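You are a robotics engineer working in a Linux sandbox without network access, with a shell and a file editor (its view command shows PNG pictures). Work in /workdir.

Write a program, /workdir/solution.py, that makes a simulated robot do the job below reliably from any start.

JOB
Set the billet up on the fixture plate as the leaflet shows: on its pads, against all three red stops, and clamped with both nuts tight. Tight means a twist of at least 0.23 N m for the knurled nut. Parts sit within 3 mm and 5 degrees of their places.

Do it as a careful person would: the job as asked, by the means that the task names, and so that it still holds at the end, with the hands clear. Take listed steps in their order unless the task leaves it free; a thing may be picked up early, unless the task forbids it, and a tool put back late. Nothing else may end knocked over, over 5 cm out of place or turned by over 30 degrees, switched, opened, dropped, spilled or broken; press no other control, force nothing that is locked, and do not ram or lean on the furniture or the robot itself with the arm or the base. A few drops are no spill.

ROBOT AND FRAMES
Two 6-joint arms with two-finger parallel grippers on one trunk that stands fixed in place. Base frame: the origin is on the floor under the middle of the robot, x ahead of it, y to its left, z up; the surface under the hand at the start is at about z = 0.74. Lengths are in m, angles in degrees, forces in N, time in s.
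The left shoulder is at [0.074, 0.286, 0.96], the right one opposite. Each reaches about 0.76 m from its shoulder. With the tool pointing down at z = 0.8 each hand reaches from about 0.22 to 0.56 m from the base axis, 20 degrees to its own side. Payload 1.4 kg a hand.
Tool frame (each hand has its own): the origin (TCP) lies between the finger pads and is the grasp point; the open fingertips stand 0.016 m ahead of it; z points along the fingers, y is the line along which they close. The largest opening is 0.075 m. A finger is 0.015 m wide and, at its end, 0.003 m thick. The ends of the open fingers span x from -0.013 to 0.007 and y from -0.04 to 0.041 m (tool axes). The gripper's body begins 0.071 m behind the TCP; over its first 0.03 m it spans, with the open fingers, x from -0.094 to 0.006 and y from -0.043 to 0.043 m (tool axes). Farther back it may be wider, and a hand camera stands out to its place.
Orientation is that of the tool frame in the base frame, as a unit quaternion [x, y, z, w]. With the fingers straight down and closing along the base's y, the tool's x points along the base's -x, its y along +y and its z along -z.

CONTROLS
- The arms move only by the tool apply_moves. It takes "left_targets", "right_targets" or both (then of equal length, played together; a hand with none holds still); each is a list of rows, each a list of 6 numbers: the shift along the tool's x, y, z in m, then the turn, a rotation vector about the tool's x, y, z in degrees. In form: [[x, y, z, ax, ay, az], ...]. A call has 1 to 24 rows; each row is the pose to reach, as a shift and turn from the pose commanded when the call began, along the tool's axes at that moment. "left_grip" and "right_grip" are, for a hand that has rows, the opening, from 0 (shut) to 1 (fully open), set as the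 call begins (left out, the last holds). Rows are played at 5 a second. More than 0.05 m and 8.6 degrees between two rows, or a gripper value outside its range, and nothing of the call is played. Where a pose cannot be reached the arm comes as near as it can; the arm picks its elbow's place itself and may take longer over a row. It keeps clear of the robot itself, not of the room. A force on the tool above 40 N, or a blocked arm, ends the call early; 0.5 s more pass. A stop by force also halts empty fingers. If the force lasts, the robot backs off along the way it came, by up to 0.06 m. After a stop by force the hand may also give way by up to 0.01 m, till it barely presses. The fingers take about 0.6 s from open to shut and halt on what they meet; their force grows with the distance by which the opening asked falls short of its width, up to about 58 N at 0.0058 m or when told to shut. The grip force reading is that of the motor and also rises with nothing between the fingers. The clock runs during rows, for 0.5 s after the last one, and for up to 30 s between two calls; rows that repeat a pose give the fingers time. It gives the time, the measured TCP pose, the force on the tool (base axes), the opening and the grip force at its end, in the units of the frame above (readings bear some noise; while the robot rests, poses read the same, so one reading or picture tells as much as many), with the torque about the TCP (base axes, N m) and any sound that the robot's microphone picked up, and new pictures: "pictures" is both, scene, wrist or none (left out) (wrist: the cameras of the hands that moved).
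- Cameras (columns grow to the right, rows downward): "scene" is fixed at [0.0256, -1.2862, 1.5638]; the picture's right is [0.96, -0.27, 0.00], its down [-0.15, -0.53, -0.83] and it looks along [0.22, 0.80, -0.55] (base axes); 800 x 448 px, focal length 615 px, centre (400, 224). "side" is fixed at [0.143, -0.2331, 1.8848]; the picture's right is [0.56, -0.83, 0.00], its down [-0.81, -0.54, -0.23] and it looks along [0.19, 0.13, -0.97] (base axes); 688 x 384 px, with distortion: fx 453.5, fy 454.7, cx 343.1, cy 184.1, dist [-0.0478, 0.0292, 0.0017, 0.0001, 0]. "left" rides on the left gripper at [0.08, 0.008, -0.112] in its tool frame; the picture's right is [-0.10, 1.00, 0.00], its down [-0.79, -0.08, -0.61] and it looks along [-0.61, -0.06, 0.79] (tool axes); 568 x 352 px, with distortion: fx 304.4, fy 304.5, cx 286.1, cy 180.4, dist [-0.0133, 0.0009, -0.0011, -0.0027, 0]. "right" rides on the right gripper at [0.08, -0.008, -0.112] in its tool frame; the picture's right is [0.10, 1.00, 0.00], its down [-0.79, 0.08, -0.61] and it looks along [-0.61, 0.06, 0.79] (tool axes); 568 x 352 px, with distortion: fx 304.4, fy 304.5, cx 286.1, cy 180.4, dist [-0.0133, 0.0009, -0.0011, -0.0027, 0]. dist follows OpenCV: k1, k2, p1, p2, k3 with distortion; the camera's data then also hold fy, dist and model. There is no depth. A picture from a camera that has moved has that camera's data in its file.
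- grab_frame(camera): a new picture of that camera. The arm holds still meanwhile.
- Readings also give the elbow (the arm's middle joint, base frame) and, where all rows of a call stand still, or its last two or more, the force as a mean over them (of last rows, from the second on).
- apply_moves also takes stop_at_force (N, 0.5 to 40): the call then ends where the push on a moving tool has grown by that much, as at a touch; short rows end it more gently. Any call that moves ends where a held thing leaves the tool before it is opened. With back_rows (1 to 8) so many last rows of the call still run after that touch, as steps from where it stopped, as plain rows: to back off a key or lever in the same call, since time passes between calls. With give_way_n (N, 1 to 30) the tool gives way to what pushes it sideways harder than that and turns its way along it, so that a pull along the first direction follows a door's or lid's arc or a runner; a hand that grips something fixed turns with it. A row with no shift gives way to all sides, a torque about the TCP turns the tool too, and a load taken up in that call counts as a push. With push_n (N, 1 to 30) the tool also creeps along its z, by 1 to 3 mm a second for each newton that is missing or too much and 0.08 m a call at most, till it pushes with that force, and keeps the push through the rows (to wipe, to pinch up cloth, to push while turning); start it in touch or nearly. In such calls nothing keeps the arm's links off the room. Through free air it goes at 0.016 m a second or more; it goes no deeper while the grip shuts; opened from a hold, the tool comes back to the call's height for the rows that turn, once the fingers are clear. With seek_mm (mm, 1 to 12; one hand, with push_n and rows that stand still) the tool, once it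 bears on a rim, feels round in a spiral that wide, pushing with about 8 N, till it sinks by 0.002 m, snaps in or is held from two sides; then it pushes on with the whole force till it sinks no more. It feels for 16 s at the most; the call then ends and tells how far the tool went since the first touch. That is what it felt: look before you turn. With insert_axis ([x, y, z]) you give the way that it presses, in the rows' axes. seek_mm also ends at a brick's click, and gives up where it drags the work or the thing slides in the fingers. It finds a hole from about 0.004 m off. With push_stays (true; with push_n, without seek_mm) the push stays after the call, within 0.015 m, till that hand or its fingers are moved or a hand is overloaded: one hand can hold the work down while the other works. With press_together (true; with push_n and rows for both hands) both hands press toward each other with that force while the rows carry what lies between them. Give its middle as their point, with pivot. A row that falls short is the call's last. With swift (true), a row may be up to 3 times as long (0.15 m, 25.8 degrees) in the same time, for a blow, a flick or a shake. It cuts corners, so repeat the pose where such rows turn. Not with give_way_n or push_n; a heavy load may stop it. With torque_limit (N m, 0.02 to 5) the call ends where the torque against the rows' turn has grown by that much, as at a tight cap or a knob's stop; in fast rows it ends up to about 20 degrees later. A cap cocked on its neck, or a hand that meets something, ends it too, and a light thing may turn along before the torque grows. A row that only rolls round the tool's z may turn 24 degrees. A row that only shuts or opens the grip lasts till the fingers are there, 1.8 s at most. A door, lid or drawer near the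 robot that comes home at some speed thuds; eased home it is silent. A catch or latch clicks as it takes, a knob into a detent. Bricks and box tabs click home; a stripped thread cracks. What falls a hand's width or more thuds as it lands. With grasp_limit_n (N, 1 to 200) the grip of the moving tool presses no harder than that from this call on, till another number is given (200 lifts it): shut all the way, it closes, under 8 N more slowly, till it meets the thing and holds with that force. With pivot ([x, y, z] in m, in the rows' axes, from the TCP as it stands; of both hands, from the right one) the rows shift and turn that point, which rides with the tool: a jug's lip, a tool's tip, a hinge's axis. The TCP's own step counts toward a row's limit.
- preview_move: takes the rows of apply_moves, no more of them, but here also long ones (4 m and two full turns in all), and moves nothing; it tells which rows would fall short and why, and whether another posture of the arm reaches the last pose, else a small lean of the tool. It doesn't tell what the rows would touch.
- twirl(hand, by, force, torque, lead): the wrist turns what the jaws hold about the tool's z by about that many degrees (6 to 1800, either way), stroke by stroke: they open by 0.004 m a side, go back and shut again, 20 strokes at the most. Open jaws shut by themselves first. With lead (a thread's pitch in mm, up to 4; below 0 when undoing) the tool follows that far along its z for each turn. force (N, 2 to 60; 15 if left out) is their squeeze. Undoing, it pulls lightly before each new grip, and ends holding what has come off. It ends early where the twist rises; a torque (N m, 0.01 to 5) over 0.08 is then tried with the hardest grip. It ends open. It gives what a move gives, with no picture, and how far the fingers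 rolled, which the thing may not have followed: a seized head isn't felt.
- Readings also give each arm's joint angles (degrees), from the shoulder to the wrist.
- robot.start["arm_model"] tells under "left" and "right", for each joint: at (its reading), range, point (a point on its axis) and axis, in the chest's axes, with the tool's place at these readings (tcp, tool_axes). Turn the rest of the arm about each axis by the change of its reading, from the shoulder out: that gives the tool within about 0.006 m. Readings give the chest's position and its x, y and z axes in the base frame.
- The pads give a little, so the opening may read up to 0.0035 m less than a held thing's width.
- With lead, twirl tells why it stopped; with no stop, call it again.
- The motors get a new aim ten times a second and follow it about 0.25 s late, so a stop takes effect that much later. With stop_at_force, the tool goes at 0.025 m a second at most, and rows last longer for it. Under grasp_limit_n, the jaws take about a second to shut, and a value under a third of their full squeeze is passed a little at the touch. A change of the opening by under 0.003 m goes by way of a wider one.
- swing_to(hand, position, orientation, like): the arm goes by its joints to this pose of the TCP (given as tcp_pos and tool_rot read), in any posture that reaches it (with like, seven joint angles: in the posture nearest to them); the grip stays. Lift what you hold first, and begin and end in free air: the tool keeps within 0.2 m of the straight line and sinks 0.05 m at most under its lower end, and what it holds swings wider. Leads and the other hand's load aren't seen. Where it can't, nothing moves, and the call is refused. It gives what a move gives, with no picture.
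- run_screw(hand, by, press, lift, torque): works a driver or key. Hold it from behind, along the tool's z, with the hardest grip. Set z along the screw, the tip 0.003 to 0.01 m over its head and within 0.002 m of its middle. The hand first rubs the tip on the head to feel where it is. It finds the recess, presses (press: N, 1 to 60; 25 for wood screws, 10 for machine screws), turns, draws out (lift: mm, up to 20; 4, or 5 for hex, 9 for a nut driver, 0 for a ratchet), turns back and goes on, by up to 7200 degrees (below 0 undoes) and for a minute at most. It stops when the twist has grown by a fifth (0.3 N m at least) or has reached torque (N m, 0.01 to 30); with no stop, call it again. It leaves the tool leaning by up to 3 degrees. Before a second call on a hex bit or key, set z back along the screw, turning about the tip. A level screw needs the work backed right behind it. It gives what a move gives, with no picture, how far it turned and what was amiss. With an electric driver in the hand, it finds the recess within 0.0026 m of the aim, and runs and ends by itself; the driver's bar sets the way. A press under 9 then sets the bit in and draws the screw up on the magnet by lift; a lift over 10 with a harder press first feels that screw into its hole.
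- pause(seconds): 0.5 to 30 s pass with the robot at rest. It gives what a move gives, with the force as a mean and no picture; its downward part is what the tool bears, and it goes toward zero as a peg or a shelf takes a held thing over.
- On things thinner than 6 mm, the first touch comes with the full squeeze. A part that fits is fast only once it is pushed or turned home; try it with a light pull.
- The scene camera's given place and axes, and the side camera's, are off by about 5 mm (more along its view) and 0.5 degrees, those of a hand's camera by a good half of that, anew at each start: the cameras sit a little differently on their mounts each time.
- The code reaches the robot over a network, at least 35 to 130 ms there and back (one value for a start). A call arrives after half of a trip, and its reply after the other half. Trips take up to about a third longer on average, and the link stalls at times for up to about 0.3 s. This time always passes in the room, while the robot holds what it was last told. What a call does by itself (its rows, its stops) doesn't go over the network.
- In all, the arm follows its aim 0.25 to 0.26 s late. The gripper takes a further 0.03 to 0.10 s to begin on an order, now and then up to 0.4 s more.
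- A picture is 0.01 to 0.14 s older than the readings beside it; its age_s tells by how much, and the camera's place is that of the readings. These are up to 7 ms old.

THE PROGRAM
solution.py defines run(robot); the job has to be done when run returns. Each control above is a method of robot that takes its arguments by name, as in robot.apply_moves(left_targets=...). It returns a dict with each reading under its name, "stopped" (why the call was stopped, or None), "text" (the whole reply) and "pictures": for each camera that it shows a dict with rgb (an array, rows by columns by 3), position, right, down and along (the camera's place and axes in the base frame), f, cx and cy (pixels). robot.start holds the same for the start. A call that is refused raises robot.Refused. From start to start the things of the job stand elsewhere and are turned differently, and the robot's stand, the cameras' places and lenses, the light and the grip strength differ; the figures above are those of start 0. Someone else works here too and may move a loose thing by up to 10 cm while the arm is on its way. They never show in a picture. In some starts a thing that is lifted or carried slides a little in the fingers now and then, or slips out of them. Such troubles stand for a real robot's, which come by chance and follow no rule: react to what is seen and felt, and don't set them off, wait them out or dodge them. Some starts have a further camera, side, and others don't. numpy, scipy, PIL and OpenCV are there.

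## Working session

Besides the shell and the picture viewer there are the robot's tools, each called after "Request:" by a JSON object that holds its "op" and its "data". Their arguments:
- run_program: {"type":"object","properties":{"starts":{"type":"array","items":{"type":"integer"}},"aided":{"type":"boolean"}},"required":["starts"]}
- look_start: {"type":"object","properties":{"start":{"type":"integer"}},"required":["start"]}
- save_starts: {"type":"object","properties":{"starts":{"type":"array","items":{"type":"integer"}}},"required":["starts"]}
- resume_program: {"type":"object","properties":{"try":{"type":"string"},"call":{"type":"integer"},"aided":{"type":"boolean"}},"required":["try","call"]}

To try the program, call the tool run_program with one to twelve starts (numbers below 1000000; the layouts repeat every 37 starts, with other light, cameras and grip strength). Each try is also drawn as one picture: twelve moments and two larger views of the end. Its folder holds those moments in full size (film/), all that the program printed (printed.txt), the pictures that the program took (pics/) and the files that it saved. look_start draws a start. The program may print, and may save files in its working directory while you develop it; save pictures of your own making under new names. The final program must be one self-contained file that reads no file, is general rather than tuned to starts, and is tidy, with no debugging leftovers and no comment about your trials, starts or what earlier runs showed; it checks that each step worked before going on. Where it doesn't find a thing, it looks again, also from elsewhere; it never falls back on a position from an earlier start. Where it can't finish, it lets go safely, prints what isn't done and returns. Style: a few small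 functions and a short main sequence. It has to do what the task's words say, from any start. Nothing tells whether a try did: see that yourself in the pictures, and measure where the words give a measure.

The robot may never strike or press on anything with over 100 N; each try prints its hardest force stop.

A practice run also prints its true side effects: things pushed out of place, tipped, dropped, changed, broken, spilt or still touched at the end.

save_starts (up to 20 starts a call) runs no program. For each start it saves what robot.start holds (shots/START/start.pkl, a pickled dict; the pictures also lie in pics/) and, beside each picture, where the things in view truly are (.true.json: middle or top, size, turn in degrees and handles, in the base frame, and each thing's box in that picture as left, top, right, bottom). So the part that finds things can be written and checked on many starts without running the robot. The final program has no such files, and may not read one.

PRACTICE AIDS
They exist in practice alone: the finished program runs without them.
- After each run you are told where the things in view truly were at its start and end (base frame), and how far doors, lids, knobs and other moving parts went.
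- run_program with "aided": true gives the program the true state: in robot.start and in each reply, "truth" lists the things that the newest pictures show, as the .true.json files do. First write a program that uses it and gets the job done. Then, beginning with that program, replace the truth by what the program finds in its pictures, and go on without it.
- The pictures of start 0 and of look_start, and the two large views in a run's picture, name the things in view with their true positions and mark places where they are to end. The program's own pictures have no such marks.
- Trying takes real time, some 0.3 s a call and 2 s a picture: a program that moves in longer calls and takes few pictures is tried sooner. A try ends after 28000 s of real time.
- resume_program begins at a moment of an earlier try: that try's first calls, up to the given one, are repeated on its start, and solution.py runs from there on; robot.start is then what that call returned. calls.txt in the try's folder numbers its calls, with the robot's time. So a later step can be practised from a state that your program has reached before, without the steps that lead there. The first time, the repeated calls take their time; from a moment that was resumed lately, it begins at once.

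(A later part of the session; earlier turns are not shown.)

```bash
cd /workdir && cat final.py && cat mk.py && cat src/w_run.py
```

```text
import glob,re
src=''.join(open(f).read() for f in sorted(glob.glob('src/[a-w]_*.py')))
src=''.join(l for l in src.splitlines(True) if not re.match(r'\s*(note|log|checkpoint)\(',l))
open('solution.py','w').write(src)
exec(compile(src,'solution.py','exec'),{})
print(src.count('\n'),'lines')
import sys,base64,glob
src=''.join(open(f).read() for f in sorted(glob.glob('src/[a-w]_*.py')))+open('src/x_dev.py').read()
if len(sys.argv)>2: src+='\nBLOB=%r\n'%base64.b64encode(open(sys.argv[2],'rb').read())
open('solution.py','w').write(src+'\n'+open(sys.argv[1]).read())
exec(compile(open('solution.py').read(),'solution.py','exec'),{})


# ---------------------------------------------------------------- the job

def withdraw(bench):
    """Takes both hands clear of the work."""
    for arm in bench.arms:
        with contextlib.suppress(Trouble):
            travel(bench, arm, arm.home, Heights(bench.bodies()))


def run(robot):
    bench = Bench(robot)
    try:
        survey(bench)
        for kind in STEPS:
            set_all(bench, kind)
        for nut in bench.of(NUT):
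            tighten(bench, nut)
        print("The billet is set up and clamped.")
    except Trouble as trouble:
        missing = [kind.name for kind in STEPS if sum(thing.seated for thing in bench.of(kind)) < len(kind.seats)]
        print(f"Not done: {trouble}. Still to be set: {', '.join(missing) or 'nothing'}.")
    withdraw(bench)
```

```bash
cd /workdir && cat src/a_geom.py src/b_view.py src/c_arm.py
```

```text
import contextlib
import functools
import itertools

import cv2
import numpy as np
from scipy.linalg import null_space
from scipy.optimize import least_squares
from scipy.spatial import ConvexHull
from scipy.spatial.transform import Rotation

# ---------------------------------------------------------------- geometry

UP = np.array([0.0, 0.0, 1.0])


def turn(axis, degrees):
    """Rotation matrix about the x, y or z axis."""
    c, s = np.cos(np.radians(degrees)), np.sin(np.radians(degrees))
    i, j = {"x": (1, 2), "y": (2, 0), "z": (0, 1)}[axis]
    m = np.eye(3)
    m[i, i], m[i, j], m[j, i], m[j, j] = c, -s, s, c
    return m


def pose(position=(0, 0, 0), rotation=np.eye(3)):
    m = np.eye(4)
    m[:3, :3], m[:3, 3] = rotation, position
    return m


def twist(v):
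    """Pose from a shift (m) and a rotation vector (degrees)."""
    return pose(v[:3], cv2.Rodrigues(np.radians(v[3:6]))[0])


def untwist(m):
    return np.r_[m[:3, 3], Rotation.from_matrix(m[:3, :3]).as_rotvec(degrees=True)]


def inv(m):
    return pose(-m[:3, :3].T @ m[:3, 3], m[:3, :3].T)


def apply(m, points):
    return np.asarray(points, float) @ m[:3, :3].T + m[:3, 3]


def raised(m, height):
    return pose(UP * height) @ m


def heading(v):
    return np.degrees(np.arctan2(v[1], v[0]))


def wrap(degrees):
    return (degrees + 180) % 360 - 180


def ramp(value, zero, one):
    return np.clip((value - zero) / (one - zero), 0, 1)


def pointing(yaw, pitch=0.0, roll=0.0):
    """Tool axes: fingers down, the camera facing `yaw`, the fingertips swung ahead by `pitch`."""
    return turn("z", yaw) @ turn("x", roll) @ turn("y", 180 - pitch)


# ---------------------------------------------------------------- arm kinematics

UPPER_ARM, FOREARM, ELBOW_BEND = 0.264, np.hypot(0.245, 0.06), np.degrees(np.arctan2(0.06, 0.245))
WRIST, HAND = 0.0736, np.array([0.044, 0.0, 0.1665])
JOINT_LOW = np.array([-140, -80, 29, -85, -85, -114])
JOINT_HIGH = np.array([140, 115, 165, 86, 85, 114])
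INWARD = 83  # degrees that an arm may swing toward the other before it meets the trunk


def forward(base, q):
    """Tool pose at the joint angles q."""
    slope = np.radians([q[1], q[1] + q[2] - ELBOW_BEND, q[1] + q[2] + q[3]])
    links = np.array([UPPER_ARM, FOREARM, WRIST])
    wrist = base + turn("z", q[0]) @ [0.02 + links @ np.sin(slope), 0, links @ np.cos(slope)]
    axes = turn("z", q[0]) @ turn("y", q[1] + q[2] + q[3]) @ turn("x", q[4]) @ turn("z", q[5])
    return pose(wrist + axes @ HAND, axes)


def inverse(base, tool):
    """Joint angles for a tool pose; the elbow's angle falls under its range when out of reach."""
    wrist = tool[:3, 3] - tool[:3, :3] @ HAND - base
    swing = heading(wrist)
    axes = turn("z", -swing) @ tool[:3, :3]
    slope = np.arctan2(axes[0, 2], axes[2, 2]) % (2 * np.pi)
    out = np.hypot(*wrist[:2]) - 0.02 - WRIST * np.sin(slope)
    up = wrist[2] - WRIST * np.cos(slope)
    cosine = (out**2 + up**2 - UPPER_ARM**2 - FOREARM**2) / (2 * UPPER_ARM * FOREARM)
    bend = np.arccos(np.clip(cosine, -1, 1))
    lift = np.degrees(np.arctan2(out, up) - np.arctan2(FOREARM * np.sin(bend), UPPER_ARM + FOREARM * np.cos(bend)))
    elbow = np.degrees(bend) + ELBOW_BEND - 1000 * max(cosine - 1, 0)
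    return np.array([swing, lift, elbow, np.degrees(slope) - lift - elbow,
                     -np.degrees(np.arcsin(axes[1, 2])), heading(axes[1, 1::-1])])


# ---------------------------------------------------------------- pictures and the plate

TABLE, PLATE_TOP, PITCH = 0.74, 0.765, 0.02
PAD_HOLES = [(0.0, -0.04), (0.02, 0.04), (-0.02, 0.04)]
STOP_HOLES = [(0.04, -0.04), (0.04, 0.02), (0.0, 0.06)]
HEEL_HOLES = [(0.0, -0.12), (0.0, 0.12)]
STUDS = [(0.0, 0.08), (0.0, -0.08)]  # the first is clamped first: it has two pads under it
BOLTS = list(itertools.product((-0.06, 0.06), (-0.14, 0.14)))
GRID = [(round(i * PITCH, 2), round(j * PITCH, 2)) for i in range(-3, 4) for j in range(-7, 8)]
PLUGS = np.array([p for p in GRID if p not in PAD_HOLES + STOP_HOLES + HEEL_HOLES + STUDS + BOLTS])


def blur(image, sigma):
    return cv2.GaussianBlur(image, (0, 0), sigma)


def tones(rgb):
    """How light, how green and how warm each pixel is."""
    red, green, blue = cv2.split(np.log(rgb.astype(np.float32) + 12))
    return (red + green + blue) / 3, green - (red + blue) / 2, red - blue


class View:
    """One undistorted picture with the pose of its camera."""

    def __init__(self, picture):
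        self.lens = np.array([[picture["f"], 0, picture["cx"]], [0, picture.get("fy", picture["f"]), picture["cy"]], [0, 0, 1.0]])
        self.rgb = cv2.undistort(np.ascontiguousarray(picture["rgb"]), self.lens, np.array(picture.get("dist", np.zeros(5)), float))
        axes = Rotation.from_matrix(np.transpose([picture["right"], picture["down"], picture["along"]]))
        self.pose = pose(picture["position"], axes.as_matrix())
        self.overexposed = np.mean(self.rgb[:200, :, 2] > 250) > 0.18

    @property
    def eye(self):
        return self.pose[:3, 3]

    def slopes(self):
        """How light and colour change along the picture's columns and rows."""
        image = blur(self.rgb.astype(np.float32) + 12, 0.8)
        around = blur(image, 2.5)
        mixes = np.float32([[1 / 3, 1 / 3, 1 / 3], [-1.25, 2.5, -1.25], [1.5, 0, -1.5]])
        return [cv2.Sobel(image, -1, *axis, scale=1 / 8) / around @ mixes.T for axis in ((1, 0), (0, 1))]

    def project(self, points, camera=None):
        local = apply(inv(self.pose if camera is None else camera), points) @ self.lens.T
        return local[..., :2] / np.maximum(local[..., 2:], 1e-3)

    def at_height(self, pixels, z):
        """Where the rays through these pixels meet the level z."""
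        rays = np.insert(np.asarray(pixels, float), 2, 1, axis=-1) @ np.linalg.inv(self.lens).T @ self.pose[:3, :3].T
        return self.pose[:3, 3] + rays * (z - self.pose[2, 3]) / np.minimum(rays[..., 2:], -1e-3)

    def flat(self, image, frame, half, step, camera=None):
        """The image as it lies on the x-y plane of `frame`; NaN where the camera does not see it."""
        m = inv(self.pose if camera is None else camera) @ frame
        warp = self.lens @ m[:3, [1, 0, 3]] @ [[step, 0, -half[1]], [0, step, -half[0]], [0, 0, 1]]
        rows, columns = (round(2 * h / step) + 1 for h in half)
        out = cv2.warpPerspective(image, warp, (columns, rows), flags=cv2.INTER_LINEAR | cv2.WARP_INVERSE_MAP, borderValue=np.nan)
        out[warp[2, 0] * np.arange(columns) + warp[2, 1] * np.arange(rows)[:, None] + warp[2, 2] < 0.01] = np.nan
        return out


def guess_plate(view):
    """Rough pose of the plate from its pattern of plugs and rings, and how well that matched."""
    step, centre, half = 0.002, np.array([0.42, -0.05, PLATE_TOP]), np.array([0.26, 0.36])
    warm = np.nan_to_num(view.flat(tones(view.rgb)[2], pose(centre), half, step))
    warm = np.clip(blur(warm, 1.5) - blur(warm, 5), -0.1, 0.3)
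    found = []
    for yaw in range(-24, 25, 3):
        pattern = np.zeros((121, 181), np.float32)
        for points, value, radius in ((PLUGS, -0.15, 2), (PAD_HOLES + STOP_HOLES, 1, 4)):
            for x, y in np.array(points) @ turn("z", yaw)[:2, :2].T / step:
                cv2.circle(pattern, (round(y) + 90, round(x) + 60), radius, value, -1)
        match = cv2.filter2D(warm, -1, blur(pattern, 1.5) - blur(pattern, 5))
        spot = np.array(np.unravel_index(match.argmax(), match.shape)) * step - half
        found.append((match.max(), pose(centre + [*spot, 0], turn("z", yaw))))
    return max(found, key=lambda f: f[0])


def find_plugs(view, plate, camera, search):
    """The blue plugs seen within `search` of where they are expected: their places and pixels."""
    step, half = 0.0005, np.array([0.08, 0.16])
    light, _, warm = tones(view.rgb)
    cold = view.flat(2 * light - warm if view.overexposed else -warm, plate, half, step, camera)  # burnt out, they still look lighter
    radius = np.hypot(*np.mgrid[-16:17, -16:17]) * step
    disc, area = np.clip((0.00475 - radius) / step, 0, 1), 1.0 * (radius < 0.008)
    rim = area * (radius > 0.005)
    hidden = cv2.filter2D(np.isnan(cold).astype(np.float32), -1, area) > 0.5
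    cold = blur(np.nan_to_num(cold), 1.5)
    match = cv2.filter2D(cold, -1, disc / disc.sum() - rim / rim.sum())
    mean, square = (cv2.filter2D(c, -1, area / area.sum()) for c in (cold, cold**2))
    clean = ~hidden & (match > 0.03) & (match**2 > 2.5 * (square - mean**2))
    n, places, seen = round(search / step), [], []
    for plug in PLUGS:
        i, j = np.round((plug + half) / step).astype(int)
        window = match[i - n:i + n + 1, j - n:j + n + 1]
        a, b = np.unravel_index(window.argmax(), window.shape)
        if 0 < a < 2 * n and 0 < b < 2 * n and clean[i + a - n, j + b - n]:
            peak = [(s[0] - s[2]) / (2 * (s[0] - 2 * s[1] + s[2]) - 1e-9) for s in (window[a - 1:a + 2, b], window[a, b - 1:b + 2])]
            places.append([*plug, 0])
            seen.append([*(plug + (np.array([a, b]) - n + peak) * step), 0])
    places, seen = (apply(plate, np.reshape(p, (-1, 3))) for p in (places, seen))
    return places, view.project(seen, camera)


def sight_plate(view, plate, searches=(0.006, 0.003), doubt=(0.003, 0.5)):
    """The camera's pose as the plate's plugs tell it, and their number; (None, 0) with too few."""
    pivot = pose([0, 0, 0.14])
    camera = lambda v: view.pose @ pivot @ twist(v) @ inv(pivot)
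    change, scale = np.zeros(6), np.repeat(doubt, 3)
    for search in searches:
        places, pixels = find_plugs(view, plate, camera(change), search)
        if len(places) < 6:
            return None, 0
        for noise in (1.5, 0.3):
            fit = least_squares(lambda v: np.r_[(view.project(places, camera(v)) - pixels).ravel() / noise, v / scale],
                                change, loss="cauchy", x_scale=scale, ftol=1e-4)
            change = fit.x
    good = np.sum(np.hypot(*fit.fun[:-6].reshape(-1, 2).T) < 2.5)
    return (camera(change), good) if good >= max(6, 0.7 * len(places)) else (None, 0)


# ---------------------------------------------------------------- one arm

FULL_OPENING = 0.075
BACKLASH = np.array([0.13, 0.02, 0.01, 0.02, 0.06, 0.07])
# An arm's model: the joints' offsets (6) and sag (4), the camera's shift and turn (6), the base's shift and tilt (5).
MODEL_GUESS = np.r_[0, 0.7, 0, 0, 0, 0, 0.37, 0.05, 1.0, -0.6, np.zeros(6), 0, 0, 0, 0, -1.1]
MODEL_DOUBT = np.r_[[0.6] * 3, [3.0] * 3, 0.1, [0.2] * 3, [0.004] * 3, [0.4] * 3, [0.006] * 3, 0.2, 0.4]
FINGERTIPS = np.array([[0.0057, -0.0387, 0.0153], [0.0057, 0.0387, 0.0153]])


class Trouble(Exception):
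    """A step did not work."""


def joint_errors(q, model):
    """How far the joints truly stand from their readings: fixed offsets, and sag under the arm's weight."""
    loads = np.sin(np.radians([q[1], q[1] + q[2] - ELBOW_BEND, q[1] + q[2] + q[3], q[4]]))
    return model[:6] + np.r_[0, model[6:10] * loads, 0]


class Arm:
    """An arm with its hand and camera. Poses are true ones: `model` leads from the readings to them."""

    def __init__(self, robot, side):
        self.robot, self.side = robot, side
        self.base = np.array([0.06, 0.3 if side == "left" else -0.3, 0.96])
        self.adopt(MODEL_GUESS)
        self.sightings, self.tips, self.failures = [], None, []
        self.q, self.lag, self.bias = np.zeros(6), np.zeros(6), np.zeros(6)
        self.update(robot.start)
        self.aim, self.home = self.read, self.polar(-35, 0.25, 1.0, 10)
        self.parked, self.astray = False, True
        self.mount = inv(self.read) @ View(robot.start["pictures"][side]).pose

    def adopt(self, model):
        self.model, self.unfoot = model, inv(self.footing(model))

    def update(self, reply):
        self.reply = reply
        self.read = pose(self.reading("tcp_pos"), Rotation.from_quat(self.reading("tool_rot")).as_matrix())
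        q = inverse(self.base, self.read)
        self.q, self.lag = q, np.clip(self.lag + q - self.q, -BACKLASH, BACKLASH)
        return reply

    def reading(self, name):
        return self.reply[f"{self.side}_{name}"]

    def polar(self, inward, radius, height, pitch):
        """A pose of the tool at this angle toward the robot's middle and this distance from the arm's base."""
        yaw = -inward * np.sign(self.base[1])
        return pose(self.base * [1, 1, 0] + turn("z", yaw) @ [radius, 0, height], pointing(yaw, pitch))

    def footing(self, model):
        return pose(self.base) @ twist(np.r_[model[16:], 0]) @ pose(-self.base)

    def tool_at(self, q, model):
        return self.footing(model) @ forward(self.base, q + joint_errors(q, model))

    def mount_of(self, model):
        return pose(model[10:13]) @ self.mount @ twist(np.r_[0, 0, 0, model[13:16]])

    @property
    def tool(self):
        return self.tool_at(self.q - self.lag, self.model)

    def joints(self, tool):
        """The readings at which the tool is at this pose."""
        q = inverse(self.base, self.unfoot @ tool)
        return q - joint_errors(q - joint_errors(q, self.model), self.model)

    def room(self, tool):
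        """Degrees by which the tightest joint is within its range at this pose."""
        q = self.joints(tool)
        return min(np.min(q - JOINT_LOW), np.min(JOINT_HIGH - q), INWARD + q[0] * np.sign(self.base[1]))

    def failed_at(self, tool):
        """How often a step went wrong with the tool at about this pose, or over it."""
        return sum(np.linalg.norm((tool - other)[:2, 3]) < 0.02 and np.sum(tool[:3, :3] * other[:3, :3]) > 2.85 for other in self.failures)

    def play(self, path, opening=None, **options):
        """Runs through these joint angles in one call; tells whether it got to the end."""
        aims = [forward(self.base, q + self.bias) for q in path]
        options[f"{self.side}_targets"] = [untwist(inv(self.aim) @ aim).tolist() for aim in aims]
        if opening is not None:
            options[f"{self.side}_grip"] = min(opening / FULL_OPENING, 1.0)
        try:
            reply = self.update(self.robot.apply_moves(**options))
        except self.robot.Refused as refusal:
            raise Trouble(f"a move was refused: {refusal}") from refusal
        arrived = not reply["stopped"] and "out of reach" not in reply["text"]
        self.aim, self.astray = (aims[-1], self.astray) if arrived else (self.read, True)
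        return arrived

    def regain_aim(self):
        """After a stop the commanded pose is known only roughly: this sets it anew, in free air."""
        if self.astray:
            with contextlib.suppress(self.robot.Refused):
                self.update(self.robot.swing_to(hand=self.side, position=self.aim[:3, 3].tolist(), like=self.reading("joint angles"),
                                              orientation=Rotation.from_matrix(self.aim[:3, :3]).as_quat().tolist()))
                self.astray = bool(self.reply["stopped"])
                return not self.astray
        return True

    @property
    def goal(self):
        """The joint angles that were last asked for."""
        return inverse(self.base, self.aim) - self.bias

    @property
    def target(self):
        return self.tool_at(self.goal, self.model)

    def glide(self, tools, step=0.035, **options):
        """Passes through these poses at an even pace of `step` a row."""
        path = np.array([self.goal] + [self.joints(tool) for tool in tools])
        tools = [forward(self.base, q) for q in path]
        moves = np.array([untwist(inv(a) @ b) for a, b in zip(tools, tools[1:])])
        way = np.r_[0, np.cumsum(np.maximum(np.linalg.norm(moves[:, :3], axis=1) / step, np.linalg.norm(moves[:, 3:], axis=1) / 6))]
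        marks = np.linspace(0, way[-1], int(way[-1]) + 2)[1:]
        rows = np.transpose([np.interp(marks, way, joint) for joint in path.T])
        return all(self.play(rows[i:i + 24], **options) for i in range(0, len(rows), 24))

    def within_reach(self, tool):
        """The same place, with the fingers swung outward as far as the joints' ranges demand."""
        outward = turn("z", heading(tool[:3, 3] - self.base))
        for lean in range(0, 60):
            leaning = pose(tool[:3, 3], outward @ turn("y", -lean) @ outward.T @ tool[:3, :3])
            if self.room(leaning) > 0:
                return leaning
        return tool

    def line(self, tool, step=0.01, **options):
        """Moves the tool straight to a pose."""
        start = self.target
        way = untwist(inv(start) @ tool)
        return self.glide([self.within_reach(start @ twist(way * k)) for k in np.linspace(0, 1, 7)[1:]], step, **options)

    def arc(self, start, end):
        """The poses between two others as the joints turn evenly, never under the lower of the two."""
        first, last, floor = self.joints(start), self.joints(end), min(start[2, 3], end[2, 3])
        tools = [self.tool_at(q, self.model) for q in np.linspace(first, last, int(np.abs(last - first).max() / 4) + 2)]
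        return [self.within_reach(raised(tool, max(floor - tool[2, 3], 0))) for tool in tools[1:]]

    def swing(self, tool):
        return self.glide(self.arc(self.target, self.within_reach(tool)))

    def settle(self, tool, tolerance=0.0008, tries=6):
        """Lowers the tool to a pose, anew and with a better aim until the soft joints have come there."""
        for attempt in range(tries):
            if attempt:
                self.bias = np.clip(self.bias + 0.7 * (self.joints(tool) - self.q + self.lag), -2, 2)
            self.glide([self.within_reach(raised(tool, 0.009)), tool], 0.0025)
            miss = (self.tool - tool)[:3, 3]
            if self.reply["stopped"] or miss[2] > 0.006 and self.reading("contact_force")[2] > 8:
                raise Trouble(f"the {self.side} hand met something on its way down")
            if np.linalg.norm(miss * [1, 1, 0.6]) < tolerance:
                return

    def grip(self, opening, **options):
        self.play([self.goal] * 3, opening, **options)

    def holds(self, width):
        return -0.0045 < self.reading("opening") - width < 0.002 + width / 12 and self.reading("grip_force") > 5

    def look(self):
        self.play([self.goal], pictures="wrist")
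        view = View(self.reply["pictures"][self.side])
        view.arm, view.q, view.opening = self, self.q - self.lag, self.reading("opening")
        return self.locate(view)

    def locate(self, view):
        view.tool = self.tool_at(view.q, self.model)
        view.pose = view.tool @ self.mount_of(self.model)
        return view

    def sight(self, views, plates, searches, doubt):
        """Keeps for calibrating the views that show the plate well near its given poses; tells whether they are enough."""
        sightings = []
        for view, plate in zip(views, plates):
            camera, plugs = sight_plate(view, plate, searches, doubt)
            if plugs >= 20:
                sightings.append((view, inv(plate) @ camera))
        if len(sightings) >= 3:
            self.sightings = sightings
        return len(sightings) >= 3


# ---------------------------------------------------------------- calibration on the plate

def find_fingertips(views, mount):
    """Pixels of the two open fingertips: all else differs from view to view."""
    image = np.percentile([view.rgb.mean(axis=2) for view in views], 70, axis=0).astype(np.float32)
    tips = []
    for tip in FINGERTIPS:
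        end, root = views[0].project([tip, tip + [0, 0.003 * np.sign(tip[1]), -0.036]], mount)
        corner = np.round(end).astype(int) - 24
        window = cv2.resize(image[corner[1]:corner[1] + 48, corner[0]:corner[0] + 48], None, fx=4, fy=4, interpolation=cv2.INTER_CUBIC)
        dark = (np.argwhere(window < np.mean(np.percentile(window, [5, 70])))[:, ::-1] + 0.5) / 4 - 0.5 + corner
        reach = dark @ (end - root) / np.linalg.norm(end - root)
        tips.append(dark[reach > reach.max() - 2].mean(axis=0))
    return np.array(tips)


def calibrate(arms, plate):
    """Fits both arms' models and the plate's pose to the sightings; gives that pose."""
    pivot, noise = pose([0, 0, 0.14]), np.repeat([0.0008, 0.15], 3)
    plate_at = lambda x: pose([x[0], x[1], PLATE_TOP], turn("z", x[2]))

    def misfit(x):
        parts = []
        for arm, model in zip(arms, x[3:].reshape(2, -1)):
            mount = arm.mount_of(model)
            parts += [untwist(inv(plate_at(x) @ seen @ pivot) @ arm.tool_at(view.q, model) @ mount @ pivot) / noise
                      for view, seen in arm.sightings]
            parts += [(arm.sightings[0][0].project(FINGERTIPS, mount) - arm.tips).ravel() / 0.7, (model - MODEL_GUESS) / MODEL_DOUBT]
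        return np.concatenate(parts)

    x = np.r_[plate[:2, 3], heading(plate[:, 0]), MODEL_GUESS, MODEL_GUESS]
    for scale in (20, 2):
        x = least_squares(misfit, x, x_scale=np.r_[0.01, 0.01, 2, MODEL_DOUBT, MODEL_DOUBT], loss="soft_l1", f_scale=scale, ftol=1e-3).x
    for arm, model in zip(arms, x[3:].reshape(2, -1)):
        arm.adopt(model)
    return plate_at(x)
```

```bash
cd /workdir && cat src/d_shapes.py src/e_fit.py src/f_parts.py src/g_find.py
```

```text
# ---------------------------------------------------------------- shapes

class Solid:
    """A convex body (corners in mm): its bounding planes, and points along its edges with the faces that meet there."""

    def __init__(self, corners):
        hull = ConvexHull(np.array(corners) / 1000)
        self.corners, self.planes = hull.points[hull.vertices], np.unique(hull.equations.round(6), axis=0)
        edges = []
        for i, j in zip(np.repeat(np.arange(hull.nsimplex), 3), hull.neighbors.ravel()):
            normals = hull.equations[[i, j], :3]
            if i < j and normals[0] @ normals[1] < 0.9999:
                a, b = hull.points[np.intersect1d(hull.simplices[i], hull.simplices[j])]
                n = max(round(np.linalg.norm(b - a) / 0.003), 1)
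                edges += [[a + (b - a) * (k + 0.5) / n, (b - a) / n, *normals] for k in range(n)]
        self.edges, self.faces = np.array(edges), hull.points[hull.simplices]

    def skin(self, pitch):
        """Points all over the surface."""
        points = []
        for face in self.faces:
            n = int(np.linalg.norm(face - np.roll(face, 1, axis=0), axis=1).max() / pitch) + 1
            points += [np.array([i, j, n - i - j]) / n @ face for i in range(n + 1) for j in range(n + 1 - i)]
        return np.array(points)[np.unique(np.round(np.array(points) * 2 / pitch), axis=0, return_index=True)[1]]

    def distance(self, points):
        """About how far the points lie outside the body."""
        return np.max(points @ self.planes[:, :3].T + self.planes[:, 3], axis=-1)

    def hides(self, points, eye, margin):
        """Which points the body, grown by the margin, hides from the eye."""
        depth, rate = points @ self.planes[:, :3].T + self.planes[:, 3] - margin, (eye - points) @ self.planes[:, :3].T + 1e-12
        crossing = -depth / rate
        return np.where(rate < 0, crossing, 0).max(axis=1, initial=0) < np.where(rate > 0, crossing, 1).min(axis=1)


def rod(diameter, low, high, stretch=0, x=0, y=0):
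    """An upright cylinder at x, y, or a slot if stretched along x."""
    ring = [(np.cos(a), np.sin(a)) for a in np.radians(np.arange(7.5, 360, 15))]
    return Solid([(x + (diameter * c + stretch * np.sign(c)) / 2, y + diameter * s / 2, z) for c, s in ring for z in (low, high)])


def block(xs, ys, zs):
    return Solid(list(itertools.product(xs, ys, zs)))


FINGER_SIDE = [(6.5, 16, 3), (-4.5, 14, 3), (-21.5, -8, 7), (7, -12, 7.5)], [(-21.5, -8, 7), (7, -12, 7.5), (-47.5, -46, 22), (-70, -62, 25), (9, -62, 25), (-70, -80, 25), (9, -80, 25)]
FINGERS = {side: [Solid([(x, side * y, z) for x, z, thick in part for y in (0, thick)]) for part in FINGER_SIDE] for side in (-1, 1)}
PALM = [block((-94, 10), (-50, 50), (-165, -68)), block((-70, 9), (-45, 45), (-85, -60))]
CAMERA = block((58, 100), (-24, 24), (-140, -98))


def hand_solids(opening):
    """The hand's bodies, each with its shift in the tool frame."""
    return [(solid, np.array([0, side * opening / 2, 0])) for side in FINGERS for solid in FINGERS[side]] + [(solid, np.zeros(3)) for solid in PALM]


@functools.lru_cache(maxsize=48)
def hand_mask(view):
    """0 where the hand covers the picture, else 1."""
    mask = np.ones(view.rgb.shape[:2], np.uint8)
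    for solid, shift in hand_solids(view.opening):
        corners = np.maximum(solid.corners + shift, [-1, -1, -0.1])
        cv2.fillConvexPoly(mask, cv2.convexHull(view.project(apply(view.tool, corners)).astype(np.int32)), 0)
    return cv2.erode(mask, np.ones((9, 9), np.uint8))


# ---------------------------------------------------------------- fitting a shape to the edges in pictures

def shown(points, view, blockers):
    """Which points lie in the picture, hidden neither by the hand nor by the blockers."""
    pixels = view.project(points)
    keep = np.all((pixels > 6) & (pixels < np.array(view.rgb.shape[1::-1]) - 6), axis=1)
    hand = [(solid, view.tool @ pose(shift), 0.0006) for solid, shift in hand_solids(view.opening)]
    for solid, where, margin in [(*blocker, -0.0003) for blocker in blockers] + hand:
        keep &= ~solid.hides(apply(inv(where), points), apply(inv(where), view.eye), margin)
    return keep


def outline(shape, place, view, blockers):
    """Points on the edges that the view shows of the shape, and each one's extent in the picture."""
    points, along, *normals = np.concatenate([solid.edges for solid in shape]).transpose(1, 0, 2)
    eye = apply(inv(place), view.eye)
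    first, second = (np.sum(normal * (eye - points), axis=1) > 0 for normal in normals)
    keep = (first != second) | (first & (np.sum(normals[0] * normals[1], axis=1) < 0.96))
    points, along = apply(place, points[keep]), along[keep] @ place[:3, :3].T
    keep = shown(points, view, [(solid, place) for solid in shape] + list(blockers))
    return points[keep], (view.project(points + along) - view.project(points))[keep]


def outline_length(shape, place, view, blockers=()):
    return np.linalg.norm(outline(shape, place, view, blockers)[1], axis=1).sum()


def unhidden(shape, place, view, blockers):
    """Whether the blockers leave much of the shape in view."""
    return outline_length(shape, place, view, blockers) > 20 + 0.35 * outline_length(shape, place, view)


def edge_evidence(view, points, extents):
    """For each set of points, how clearly an edge runs through them in the given directions."""
    pixels = view.project(points).astype(np.float32)
    dx, dy = (cv2.remap(slope, pixels, None, cv2.INTER_LINEAR) for slope in view.slopes())
    lengths = np.linalg.norm(extents, axis=1)
    tx, ty = (extents / lengths[:, None]).astype(np.float32).T[..., None]
    across, along = (np.sqrt(np.einsum("ijk,ijk->ij", v, v)) for v in (dx * ty - dy * tx, dx * tx + dy * ty))
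    return np.log((across + 0.015) / (0.7 * along + 0.02)) @ lengths / lengths.sum()


def fit(shape, place, view, pivot, shifts, turns=(), blockers=()):
    """The shift and the turn about `pivot`, within those given, that best fit the edges; and how clear these are."""
    points, extents = outline(shape, place, view, blockers)
    freedoms, best = np.array([np.r_[s, 0, 0, 0] for s in shifts] + [np.r_[0, 0, 0, t] for t in turns]), 0
    if np.linalg.norm(extents, axis=1).sum() < 20:
        return np.zeros(6), 0.0
    random = np.random.default_rng(0)
    for reach in (1, 0.3, 0.15, 0.08, 0.04, 0.02):
        trials = np.clip(best + reach * random.uniform(-1, 1, (100 * len(freedoms) ** 2 if reach == 1 else 60, len(freedoms))), -1, 1)
        trials[0] = best
        moves = trials @ freedoms
        turned = (points - pivot) @ Rotation.from_rotvec(-moves[:, 3:], degrees=True).as_matrix()
        scores = edge_evidence(view, turned + pivot + moves[:, None, :3], extents)
        k = np.argmax(scores - 0.03 * np.sum(trials**2, axis=1))
        best = trials[k]
    return moves[k], scores[k]


def tint(kind, place, view, blockers):
    """For a yellow or red part, how far its body has such a colour in the view (or shines); else 1."""
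    points = apply(place, kind.core)
    points = points[shown(points, view, [(solid, place) for solid in kind.shape[1:]] + list(blockers))]
    if len(points) < 15:
        return 1.0
    light, _, warm = tones(cv2.remap(view.rgb, view.project(points).astype(np.float32)[None], None, cv2.INTER_LINEAR))
    return ramp(np.mean(warm + np.maximum(light - 5.2, 0) > view.arm.table[2] + 0.25), 0.45, 0.9)


def moved(place, pivot, move):
    return pose(pivot) @ twist(move) @ pose(-pivot) @ place


def measure(kind, place, views, reach, slack=(0.02, 0.02, 0.002), blockers=(), held=False):
    """Fits a part in each view. Gives the place where the lines of sight meet, and each view's score for clear edges there."""
    middle = apply(place, [0, 0, kind.height / 2])
    turns = [] if held or kind.round and abs(place[2, 2]) > 0.7 else [UP * reach * (1500 if kind.round else 700)]
    planes = np.array([null_space([middle - view.eye]).T for view in views])
    moves, scores = map(np.array, zip(*(fit(kind.shape, place, view, middle, reach * plane, turns, blockers) for view, plane in zip(views, planes))))
    if kind.warm:
        scores = scores * [tint(kind, moved(place, middle, move), view, blockers) for move, view in zip(moves, views)]
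    across, misses = planes.transpose(0, 2, 1) @ planes, 0
    errors = np.array([0.05 * np.sum((view.eye - middle) ** 2) for view in views])
    for _ in range(6):
        weights = np.maximum(scores, 0.01) ** 2 / (errors**2 + misses**2)
        firmness = np.diag(np.power(slack, -2)) + np.tensordot(weights, across, 1)
        shift = np.linalg.solve(firmness, np.einsum("i,ijk,ik->j", weights, across, moves[:, :3]))
        misses = np.linalg.norm(np.einsum("ijk,ik->ij", across, moves[:, :3] - shift), axis=1)
    spin = np.average(moves[:, 3:], axis=0, weights=weights)
    return moved(place, middle, np.r_[shift, spin]), scores * np.exp(-(misses / (0.003 + errors)) ** 2)


# ---------------------------------------------------------------- the parts and their seats

class Kind:
    """A kind of part; its frame is at the middle of its underside. Sizes are given in mm.

    width: between the fingers; low: height of the fingertips on it; along: where along its length it may be gripped;
    entry: how far over its seat it first has to fit; drop: how far over its seat it is let go;
    seats: x, y, z and turn on the plate; spins: the turns that leave it the same; warm: whether it is yellow or red.
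    """

    def __init__(self, name, shape, width=0, low=0, entry=0, seats=(), spins=range(0, 360, 15), along=(0,), drop=0, warm=False):
        self.name, self.shape, self.spins, self.along, self.warm = name, shape, spins, along, warm
        self.width, self.low, self.entry, self.drop = np.array([width, low, entry, drop]) / 1000
        self.seats = [pose([x, y, z / 1000], turn("z", yaw)) for x, y, z, yaw in seats]
        self.corners = np.concatenate([solid.corners for solid in shape])
        self.skin = np.concatenate([solid.skin(0.008) for solid in shape]) if width else None
        self.core = 0.7 * shape[0].skin(0.005) + 0.3 * shape[0].corners.mean(axis=0) if warm else None
        self.height, self.round = self.corners[:, 2].max(), len(spins) > 2

    def laid(self, spot, tilt, axis=None):
        """The part's place when it rests at this tilt with its main body over the spot. A bar is rolled on its side unless told."""
        axes = turn(axis or ("y" if self.round else "x"), tilt)
        return spot @ pose([*-axes[:2, 2] * self.shape[0].corners[:, 2].mean(), -np.min(self.corners @ axes[2])], axes)

    def like(self, place, other):
        """The same place, with the part turned about its own axis to match another place as far as it is symmetric."""
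        spin = inv(place) @ other
        spin = heading([spin[0, 0] + spin[1, 1], spin[1, 0] - spin[0, 1]])
        return place @ pose(rotation=turn("z", spin if self.round else min(self.spins, key=lambda s: abs(wrap(s - spin)))))


def peg(name, width, height, low, holes, **more):
    return Kind(name, [rod(width, 13, height), rod(8, 0, 13)], width, low, 13, [(*hole, -13, 0) for hole in holes], **more)


STRAP_SIDE = [(-47, 0), (47, 0), (47, 4.5), (32.5, 12), (-47, 12)]
PAD = peg("pad", 16, 27, 17, PAD_HOLES, warm=True)
STOP = peg("stop", 16, 45, 28, STOP_HOLES, along=(0, 7), warm=True)
PILLAR = peg("heel pillar", 20, 57, 39, HEEL_HOLES, along=(0, 8))
BILLET = Kind("billet", [block((-52, 52), (-28, 28), (0, 30))], 56, 14, 18, [(0.005, 0.001, 14, 90)], (0, 180), along=(0, -35, 35))
STRAP = Kind("strap", [Solid([(x, y, z) for x, z in STRAP_SIDE for y in (-13, 13)]), rod(9, 12, 12.1, 4, 5), rod(9, -0.1, 0, 4, 5)], 26, 2.5, 26,
             [(0, -0.085, 44, 90), (0, 0.085, 44, -90)], (0,), along=(-3, -34, 22))
WASHER = Kind("washer", [rod(23, 0, 5), rod(9.5, 5, 5.1)], 23, -2, 14, [(*stud, 56, 0) for stud in STUDS], drop=4)
NUT = Kind("nut", [rod(29.5, 10, 20), rod(16, 0, 10), rod(8.5, 20, 20.1)], 29.5, 8, 9, [(*stud, 61, 0) for stud in STUDS], warm=True)
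PEGS = PAD, STOP, PILLAR
STEPS = PAD, STOP, BILLET, PILLAR, STRAP, WASHER, NUT

RACK = Kind("rack", [block((-70, 70), (-70, 70), (0, 20))], 140, 0, 0, [(0, 0, 7, 0)], (0, 180))
STAND = Kind("washer stand", [block((-50, 50), (-22, 22), (0, 6))], 44, 0, 0, [(0, 0, 18, 0)], (0, 180))
PLATE = Kind("plate", [block((-75, 75), (-150, 150), (-25, 0))]
             + [rod(size, 0, top, y=1000 * y) for _, y in STUDS for size, top in ((15, 7), (8, 70))])
LEAFLET = Kind("leaflet", [block((15 * k - 4, 200), (-215, 215), (0, 26 * k + 20)) for k in range(11)])
TRUNK = Kind("trunk", [block((-100, 168), (-500, 500), (600, 853))] + [rod(100, 800, 1100, x=60, y=y) for y in (-300, 300)])


# ---------------------------------------------------------------- finding the parts

class Thing:
    def __init__(self, kind, place, score=0.0):
        self.kind, self.place, self.score, self.seated = kind, place, score, False

    @property
    def centre(self):
        return apply(self.place, [0, 0, self.kind.height / 2])

    def covers(self, point, margin=0.0):
        """Whether the thing lies at, over or under this point."""
        column = apply(inv(self.place), [[*point[:2], z] for z in np.arange(TABLE, TABLE + 0.12, 0.003)])
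        return any(solid.distance(column).min() < margin for solid in self.kind.shape)


def table_colour(views):
    """Light, green and warmth of the table top as one camera shows it."""
    pixels = np.concatenate([np.dstack(tones(v.rgb))[10:120:8, 100:460:8].reshape(-1, 3) for v in views])
    return np.median(pixels[pixels[:, 1] > np.percentile(pixels[:, 1], 70) - 0.03], axis=0)


@functools.lru_cache(maxsize=48)
def colour_maps(view):
    """How far each pixel has each of the parts' colours; NaN on the hand and where the picture is burnt out."""
    light, green, warm = (blur(c, 0.8) - t for c, t in zip(tones(view.rgb), view.arm.table))
    known = (hand_mask(view) > 0) & ~(view.overexposed & (light + view.arm.table[0] > 5.5))
    grey = ramp(green, -0.03, -0.09) * ramp(np.abs(warm + 0.02), 0.22, 0.14)
    maps = {"yellow": ramp(warm, 0.3, 0.55) * ramp(green, -0.15, -0.05), "red": ramp(green, -0.2, -0.35) * ramp(warm, 0.3, 0.6),
            "wood": ramp(np.abs(warm - 0.27), 0.17, 0.1) * ramp(np.abs(green + 0.05), 0.1, 0.06),
            "dark": grey * ramp(light, -0.1, -0.4), "grey": grey, "pale": ramp(green, -0.03, -0.07)}
    return {name: np.where(known, image, np.nan).astype(np.float16) for name, image in maps.items()}


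def mosaic(views, colour, centre, half, step):
    """A map of one colour on the level of `centre`, mostly from the views that are nearest."""
    total = weights = 0
    x, y = (np.linspace(c - h, c + h, round(2 * h / step) + 1, dtype=np.float32) for c, h in zip(centre, half))
    for view in views:
        image, eye = view.flat(np.float32(colour_maps(view)[colour]), pose(centre), half, step), np.float32(view.eye)
        weight = np.isfinite(image) / ((x[:, None] - eye[0]) ** 2 + (y - eye[1]) ** 2 + 0.06) ** 4
        total, weights = total + weight * np.nan_to_num(image), weights + weight
    return total / (weights + 1)


def patches(views, colour, size, centre, half, count, least=0.2):
    """The best matches for a level patch of that colour and size, with their strength."""
    step, band = 0.002, 0.004 + min(size) / 6
    image, n = mosaic(views, colour, centre, half, step), round((np.hypot(*size) / 2 + band) / step)
    grid, yaws, matches = np.dstack(np.mgrid[-n:n + 1, -n:n + 1]) * step, range(0, 180, 6) if max(size) > 0.03 else [0], []
    for yaw in yaws:
        beyond = np.max(np.abs(grid @ turn("z", yaw)[:2, :2]) - np.divide(size, 2), axis=2) if len(yaws) > 1 else np.linalg.norm(grid, axis=2) - size[0] / 2
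        inside, around = beyond < 0, (beyond > step / 2) & (beyond < band + step / 2)
        matches.append(cv2.filter2D(image, -1, inside / inside.sum() - around / around.sum()))
    best, found = np.max(matches, axis=0), []
    while len(found) < count and best.max() > least:
        i, j = np.unravel_index(best.argmax(), best.shape)
        yaw = yaws[np.argmax([match[i, j] for match in matches])]
        found.append((best.max(), pose(centre + [i * step - half[0], j * step - half[1], 0], turn("z", yaw))))
        cv2.circle(best, (int(j), int(i)), round((0.5 * size[0] + 0.4 * size[1]) / step), 0, -1)
    return found


def best_views(views, kind, place, blockers=(), count=4):
    """The nearest views that show the thing clear of the hand and of the blockers."""
    corners, good = apply(place, kind.corners), []
    for view in sorted(views, key=lambda v: np.linalg.norm(v.eye - place[:3, 3])):
        pixels = view.project(corners).astype(np.float32)[None]
        if len(good) < count and cv2.remap(hand_mask(view), pixels, None, cv2.INTER_NEAREST).mean() > (0.7 if kind.round else 0.5):
            if not blockers or unhidden(kind.shape, place, view, blockers):
                good.append(view)
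    return good


def silhouettes(views, kind, resting, centre, half, count):
    """The best matches for the edges of a part that rests in this pose, shifted about; with their strength."""
    step, n, found = 0.002, 15, []
    grid = np.dstack([*np.mgrid[-n:n, -n:n] * step, np.zeros((2 * n, 2 * n))]).reshape(-1, 1, 3)
    for x, y in itertools.product(*(np.arange(c - h + n * step, c + h, 2 * n * step) for c, h in zip(centre, half))):
        place = pose([x, y, 0]) @ resting
        outlines = [(view, *outline(kind.shape, place, view, ())) for view in best_views(views, kind, place)]
        maps = [edge_evidence(view, points + grid, extents).reshape(2 * n, -1) for view, points, extents in outlines if len(points) > 10]
        if len(maps) > 1:
            match = np.mean([cv2.dilate(image, np.ones((3, 3))) for image in maps], axis=0).ravel()
            found.append((match.max(), pose(grid[match.argmax(), 0] + [x, y, 0], turn("z", heading(resting[:, 1]) - 90))))
    return sorted(found, key=lambda f: -f[0])[:count]


def best_posture(kind, spot, tilts, views, blockers):
    """Of the ways in which a part may rest at this spot, the one with the most edges in the views, and its score."""
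    def tried(place, seeing):
        place, scores = measure(kind, place, seeing, 0.007, blockers=blockers)
        return (scores - 0.6) @ [outline_length(kind.shape, place, view, blockers) for view in seeing], place, scores.mean()

    yaws = (range(0, 360, 24) if kind in (PAD, NUT) else (0, 180)) if tilts[0] % 180 or kind is STRAP else (0,)
    places = [kind.laid(spot @ pose(rotation=turn("z", yaw)), tilt) for tilt in tilts for yaw in yaws]
    if len(places) > 4:
        places = sorted(places, key=lambda place: -tried(place, views[:1])[0])[:4]
    return max((tried(place, views) for place in places), key=lambda t: t[0])[1:]


SIGNS = {  # for each way of resting: the part's tilts, and the colour, size and height of the patch that it shows
    RACK: [((0,), "wood", (0.14, 0.14), 0.02)],
    STAND: [((0,), "wood", (0.1, 0.044), 0.006)],
    BILLET: [((0,), "grey", (0.104, 0.056), 0.03)],
    STRAP: [((0, 180), "dark", (0.094, 0.026), 0.009), ((90, -90), "dark", (0.094, 0.014), 0.02)],
    NUT: [((0,), "yellow", (0.03, 0.03), 0.017), ((180,), "yellow", (0.03, 0.03), 0.009), ((56, 90), "yellow", (0.026, 0.026), 0.014)],
    STOP: [((0, 180), "red", (0.016, 0.016), 0.036), ((90,), "red", (0.032, 0.016), 0.008)],
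    PAD: [((0,), "yellow", (0.016, 0.016), 0.022), ((180,), "yellow", (0.016, 0.016), 0.009), ((90,), "yellow", (0.016, 0.016), 0.008)],
    WASHER: [((0,), "grey", (0.024, 0.024), 0.005)],
    PILLAR: [((0, 180), "grey", (0.02, 0.02), 0.057), ((90,), "grey", (0.044, 0.016), 0.016)],
}


def find_leaflet(views, plate):
    """The leaflet's place, from its pale lower edge beyond the plate."""
    step, half, centre = 0.004, np.array([0.3, 0.45]), np.r_[plate[:2, 3] + [0.3, 0], TABLE]
    image, grid, found = mosaic(views, "pale", centre, half, step), np.dstack(np.mgrid[-60:61, -60:61]) * step, []
    for yaw in range(-30, 31, 2):
        x, y = (grid @ turn("z", yaw)[:2, :2]).transpose(2, 0, 1)
        inside, around = (x > 0) & (x < 0.03) & (abs(y) < 0.21), (abs(x) < 0.03) & (abs(y) < 0.235)
        match = cv2.filter2D(image, -1, (2.0 * inside - around) / inside.sum())[35:115]
        i, j = np.unravel_index(match.argmax(), match.shape)
        found.append((match.max(), pose(centre + [(i + 35) * step - half[0], j * step - half[1], 0], turn("z", yaw))))
    return Thing(LEAFLET, *max(found, key=lambda f: f[0])[::-1])
```

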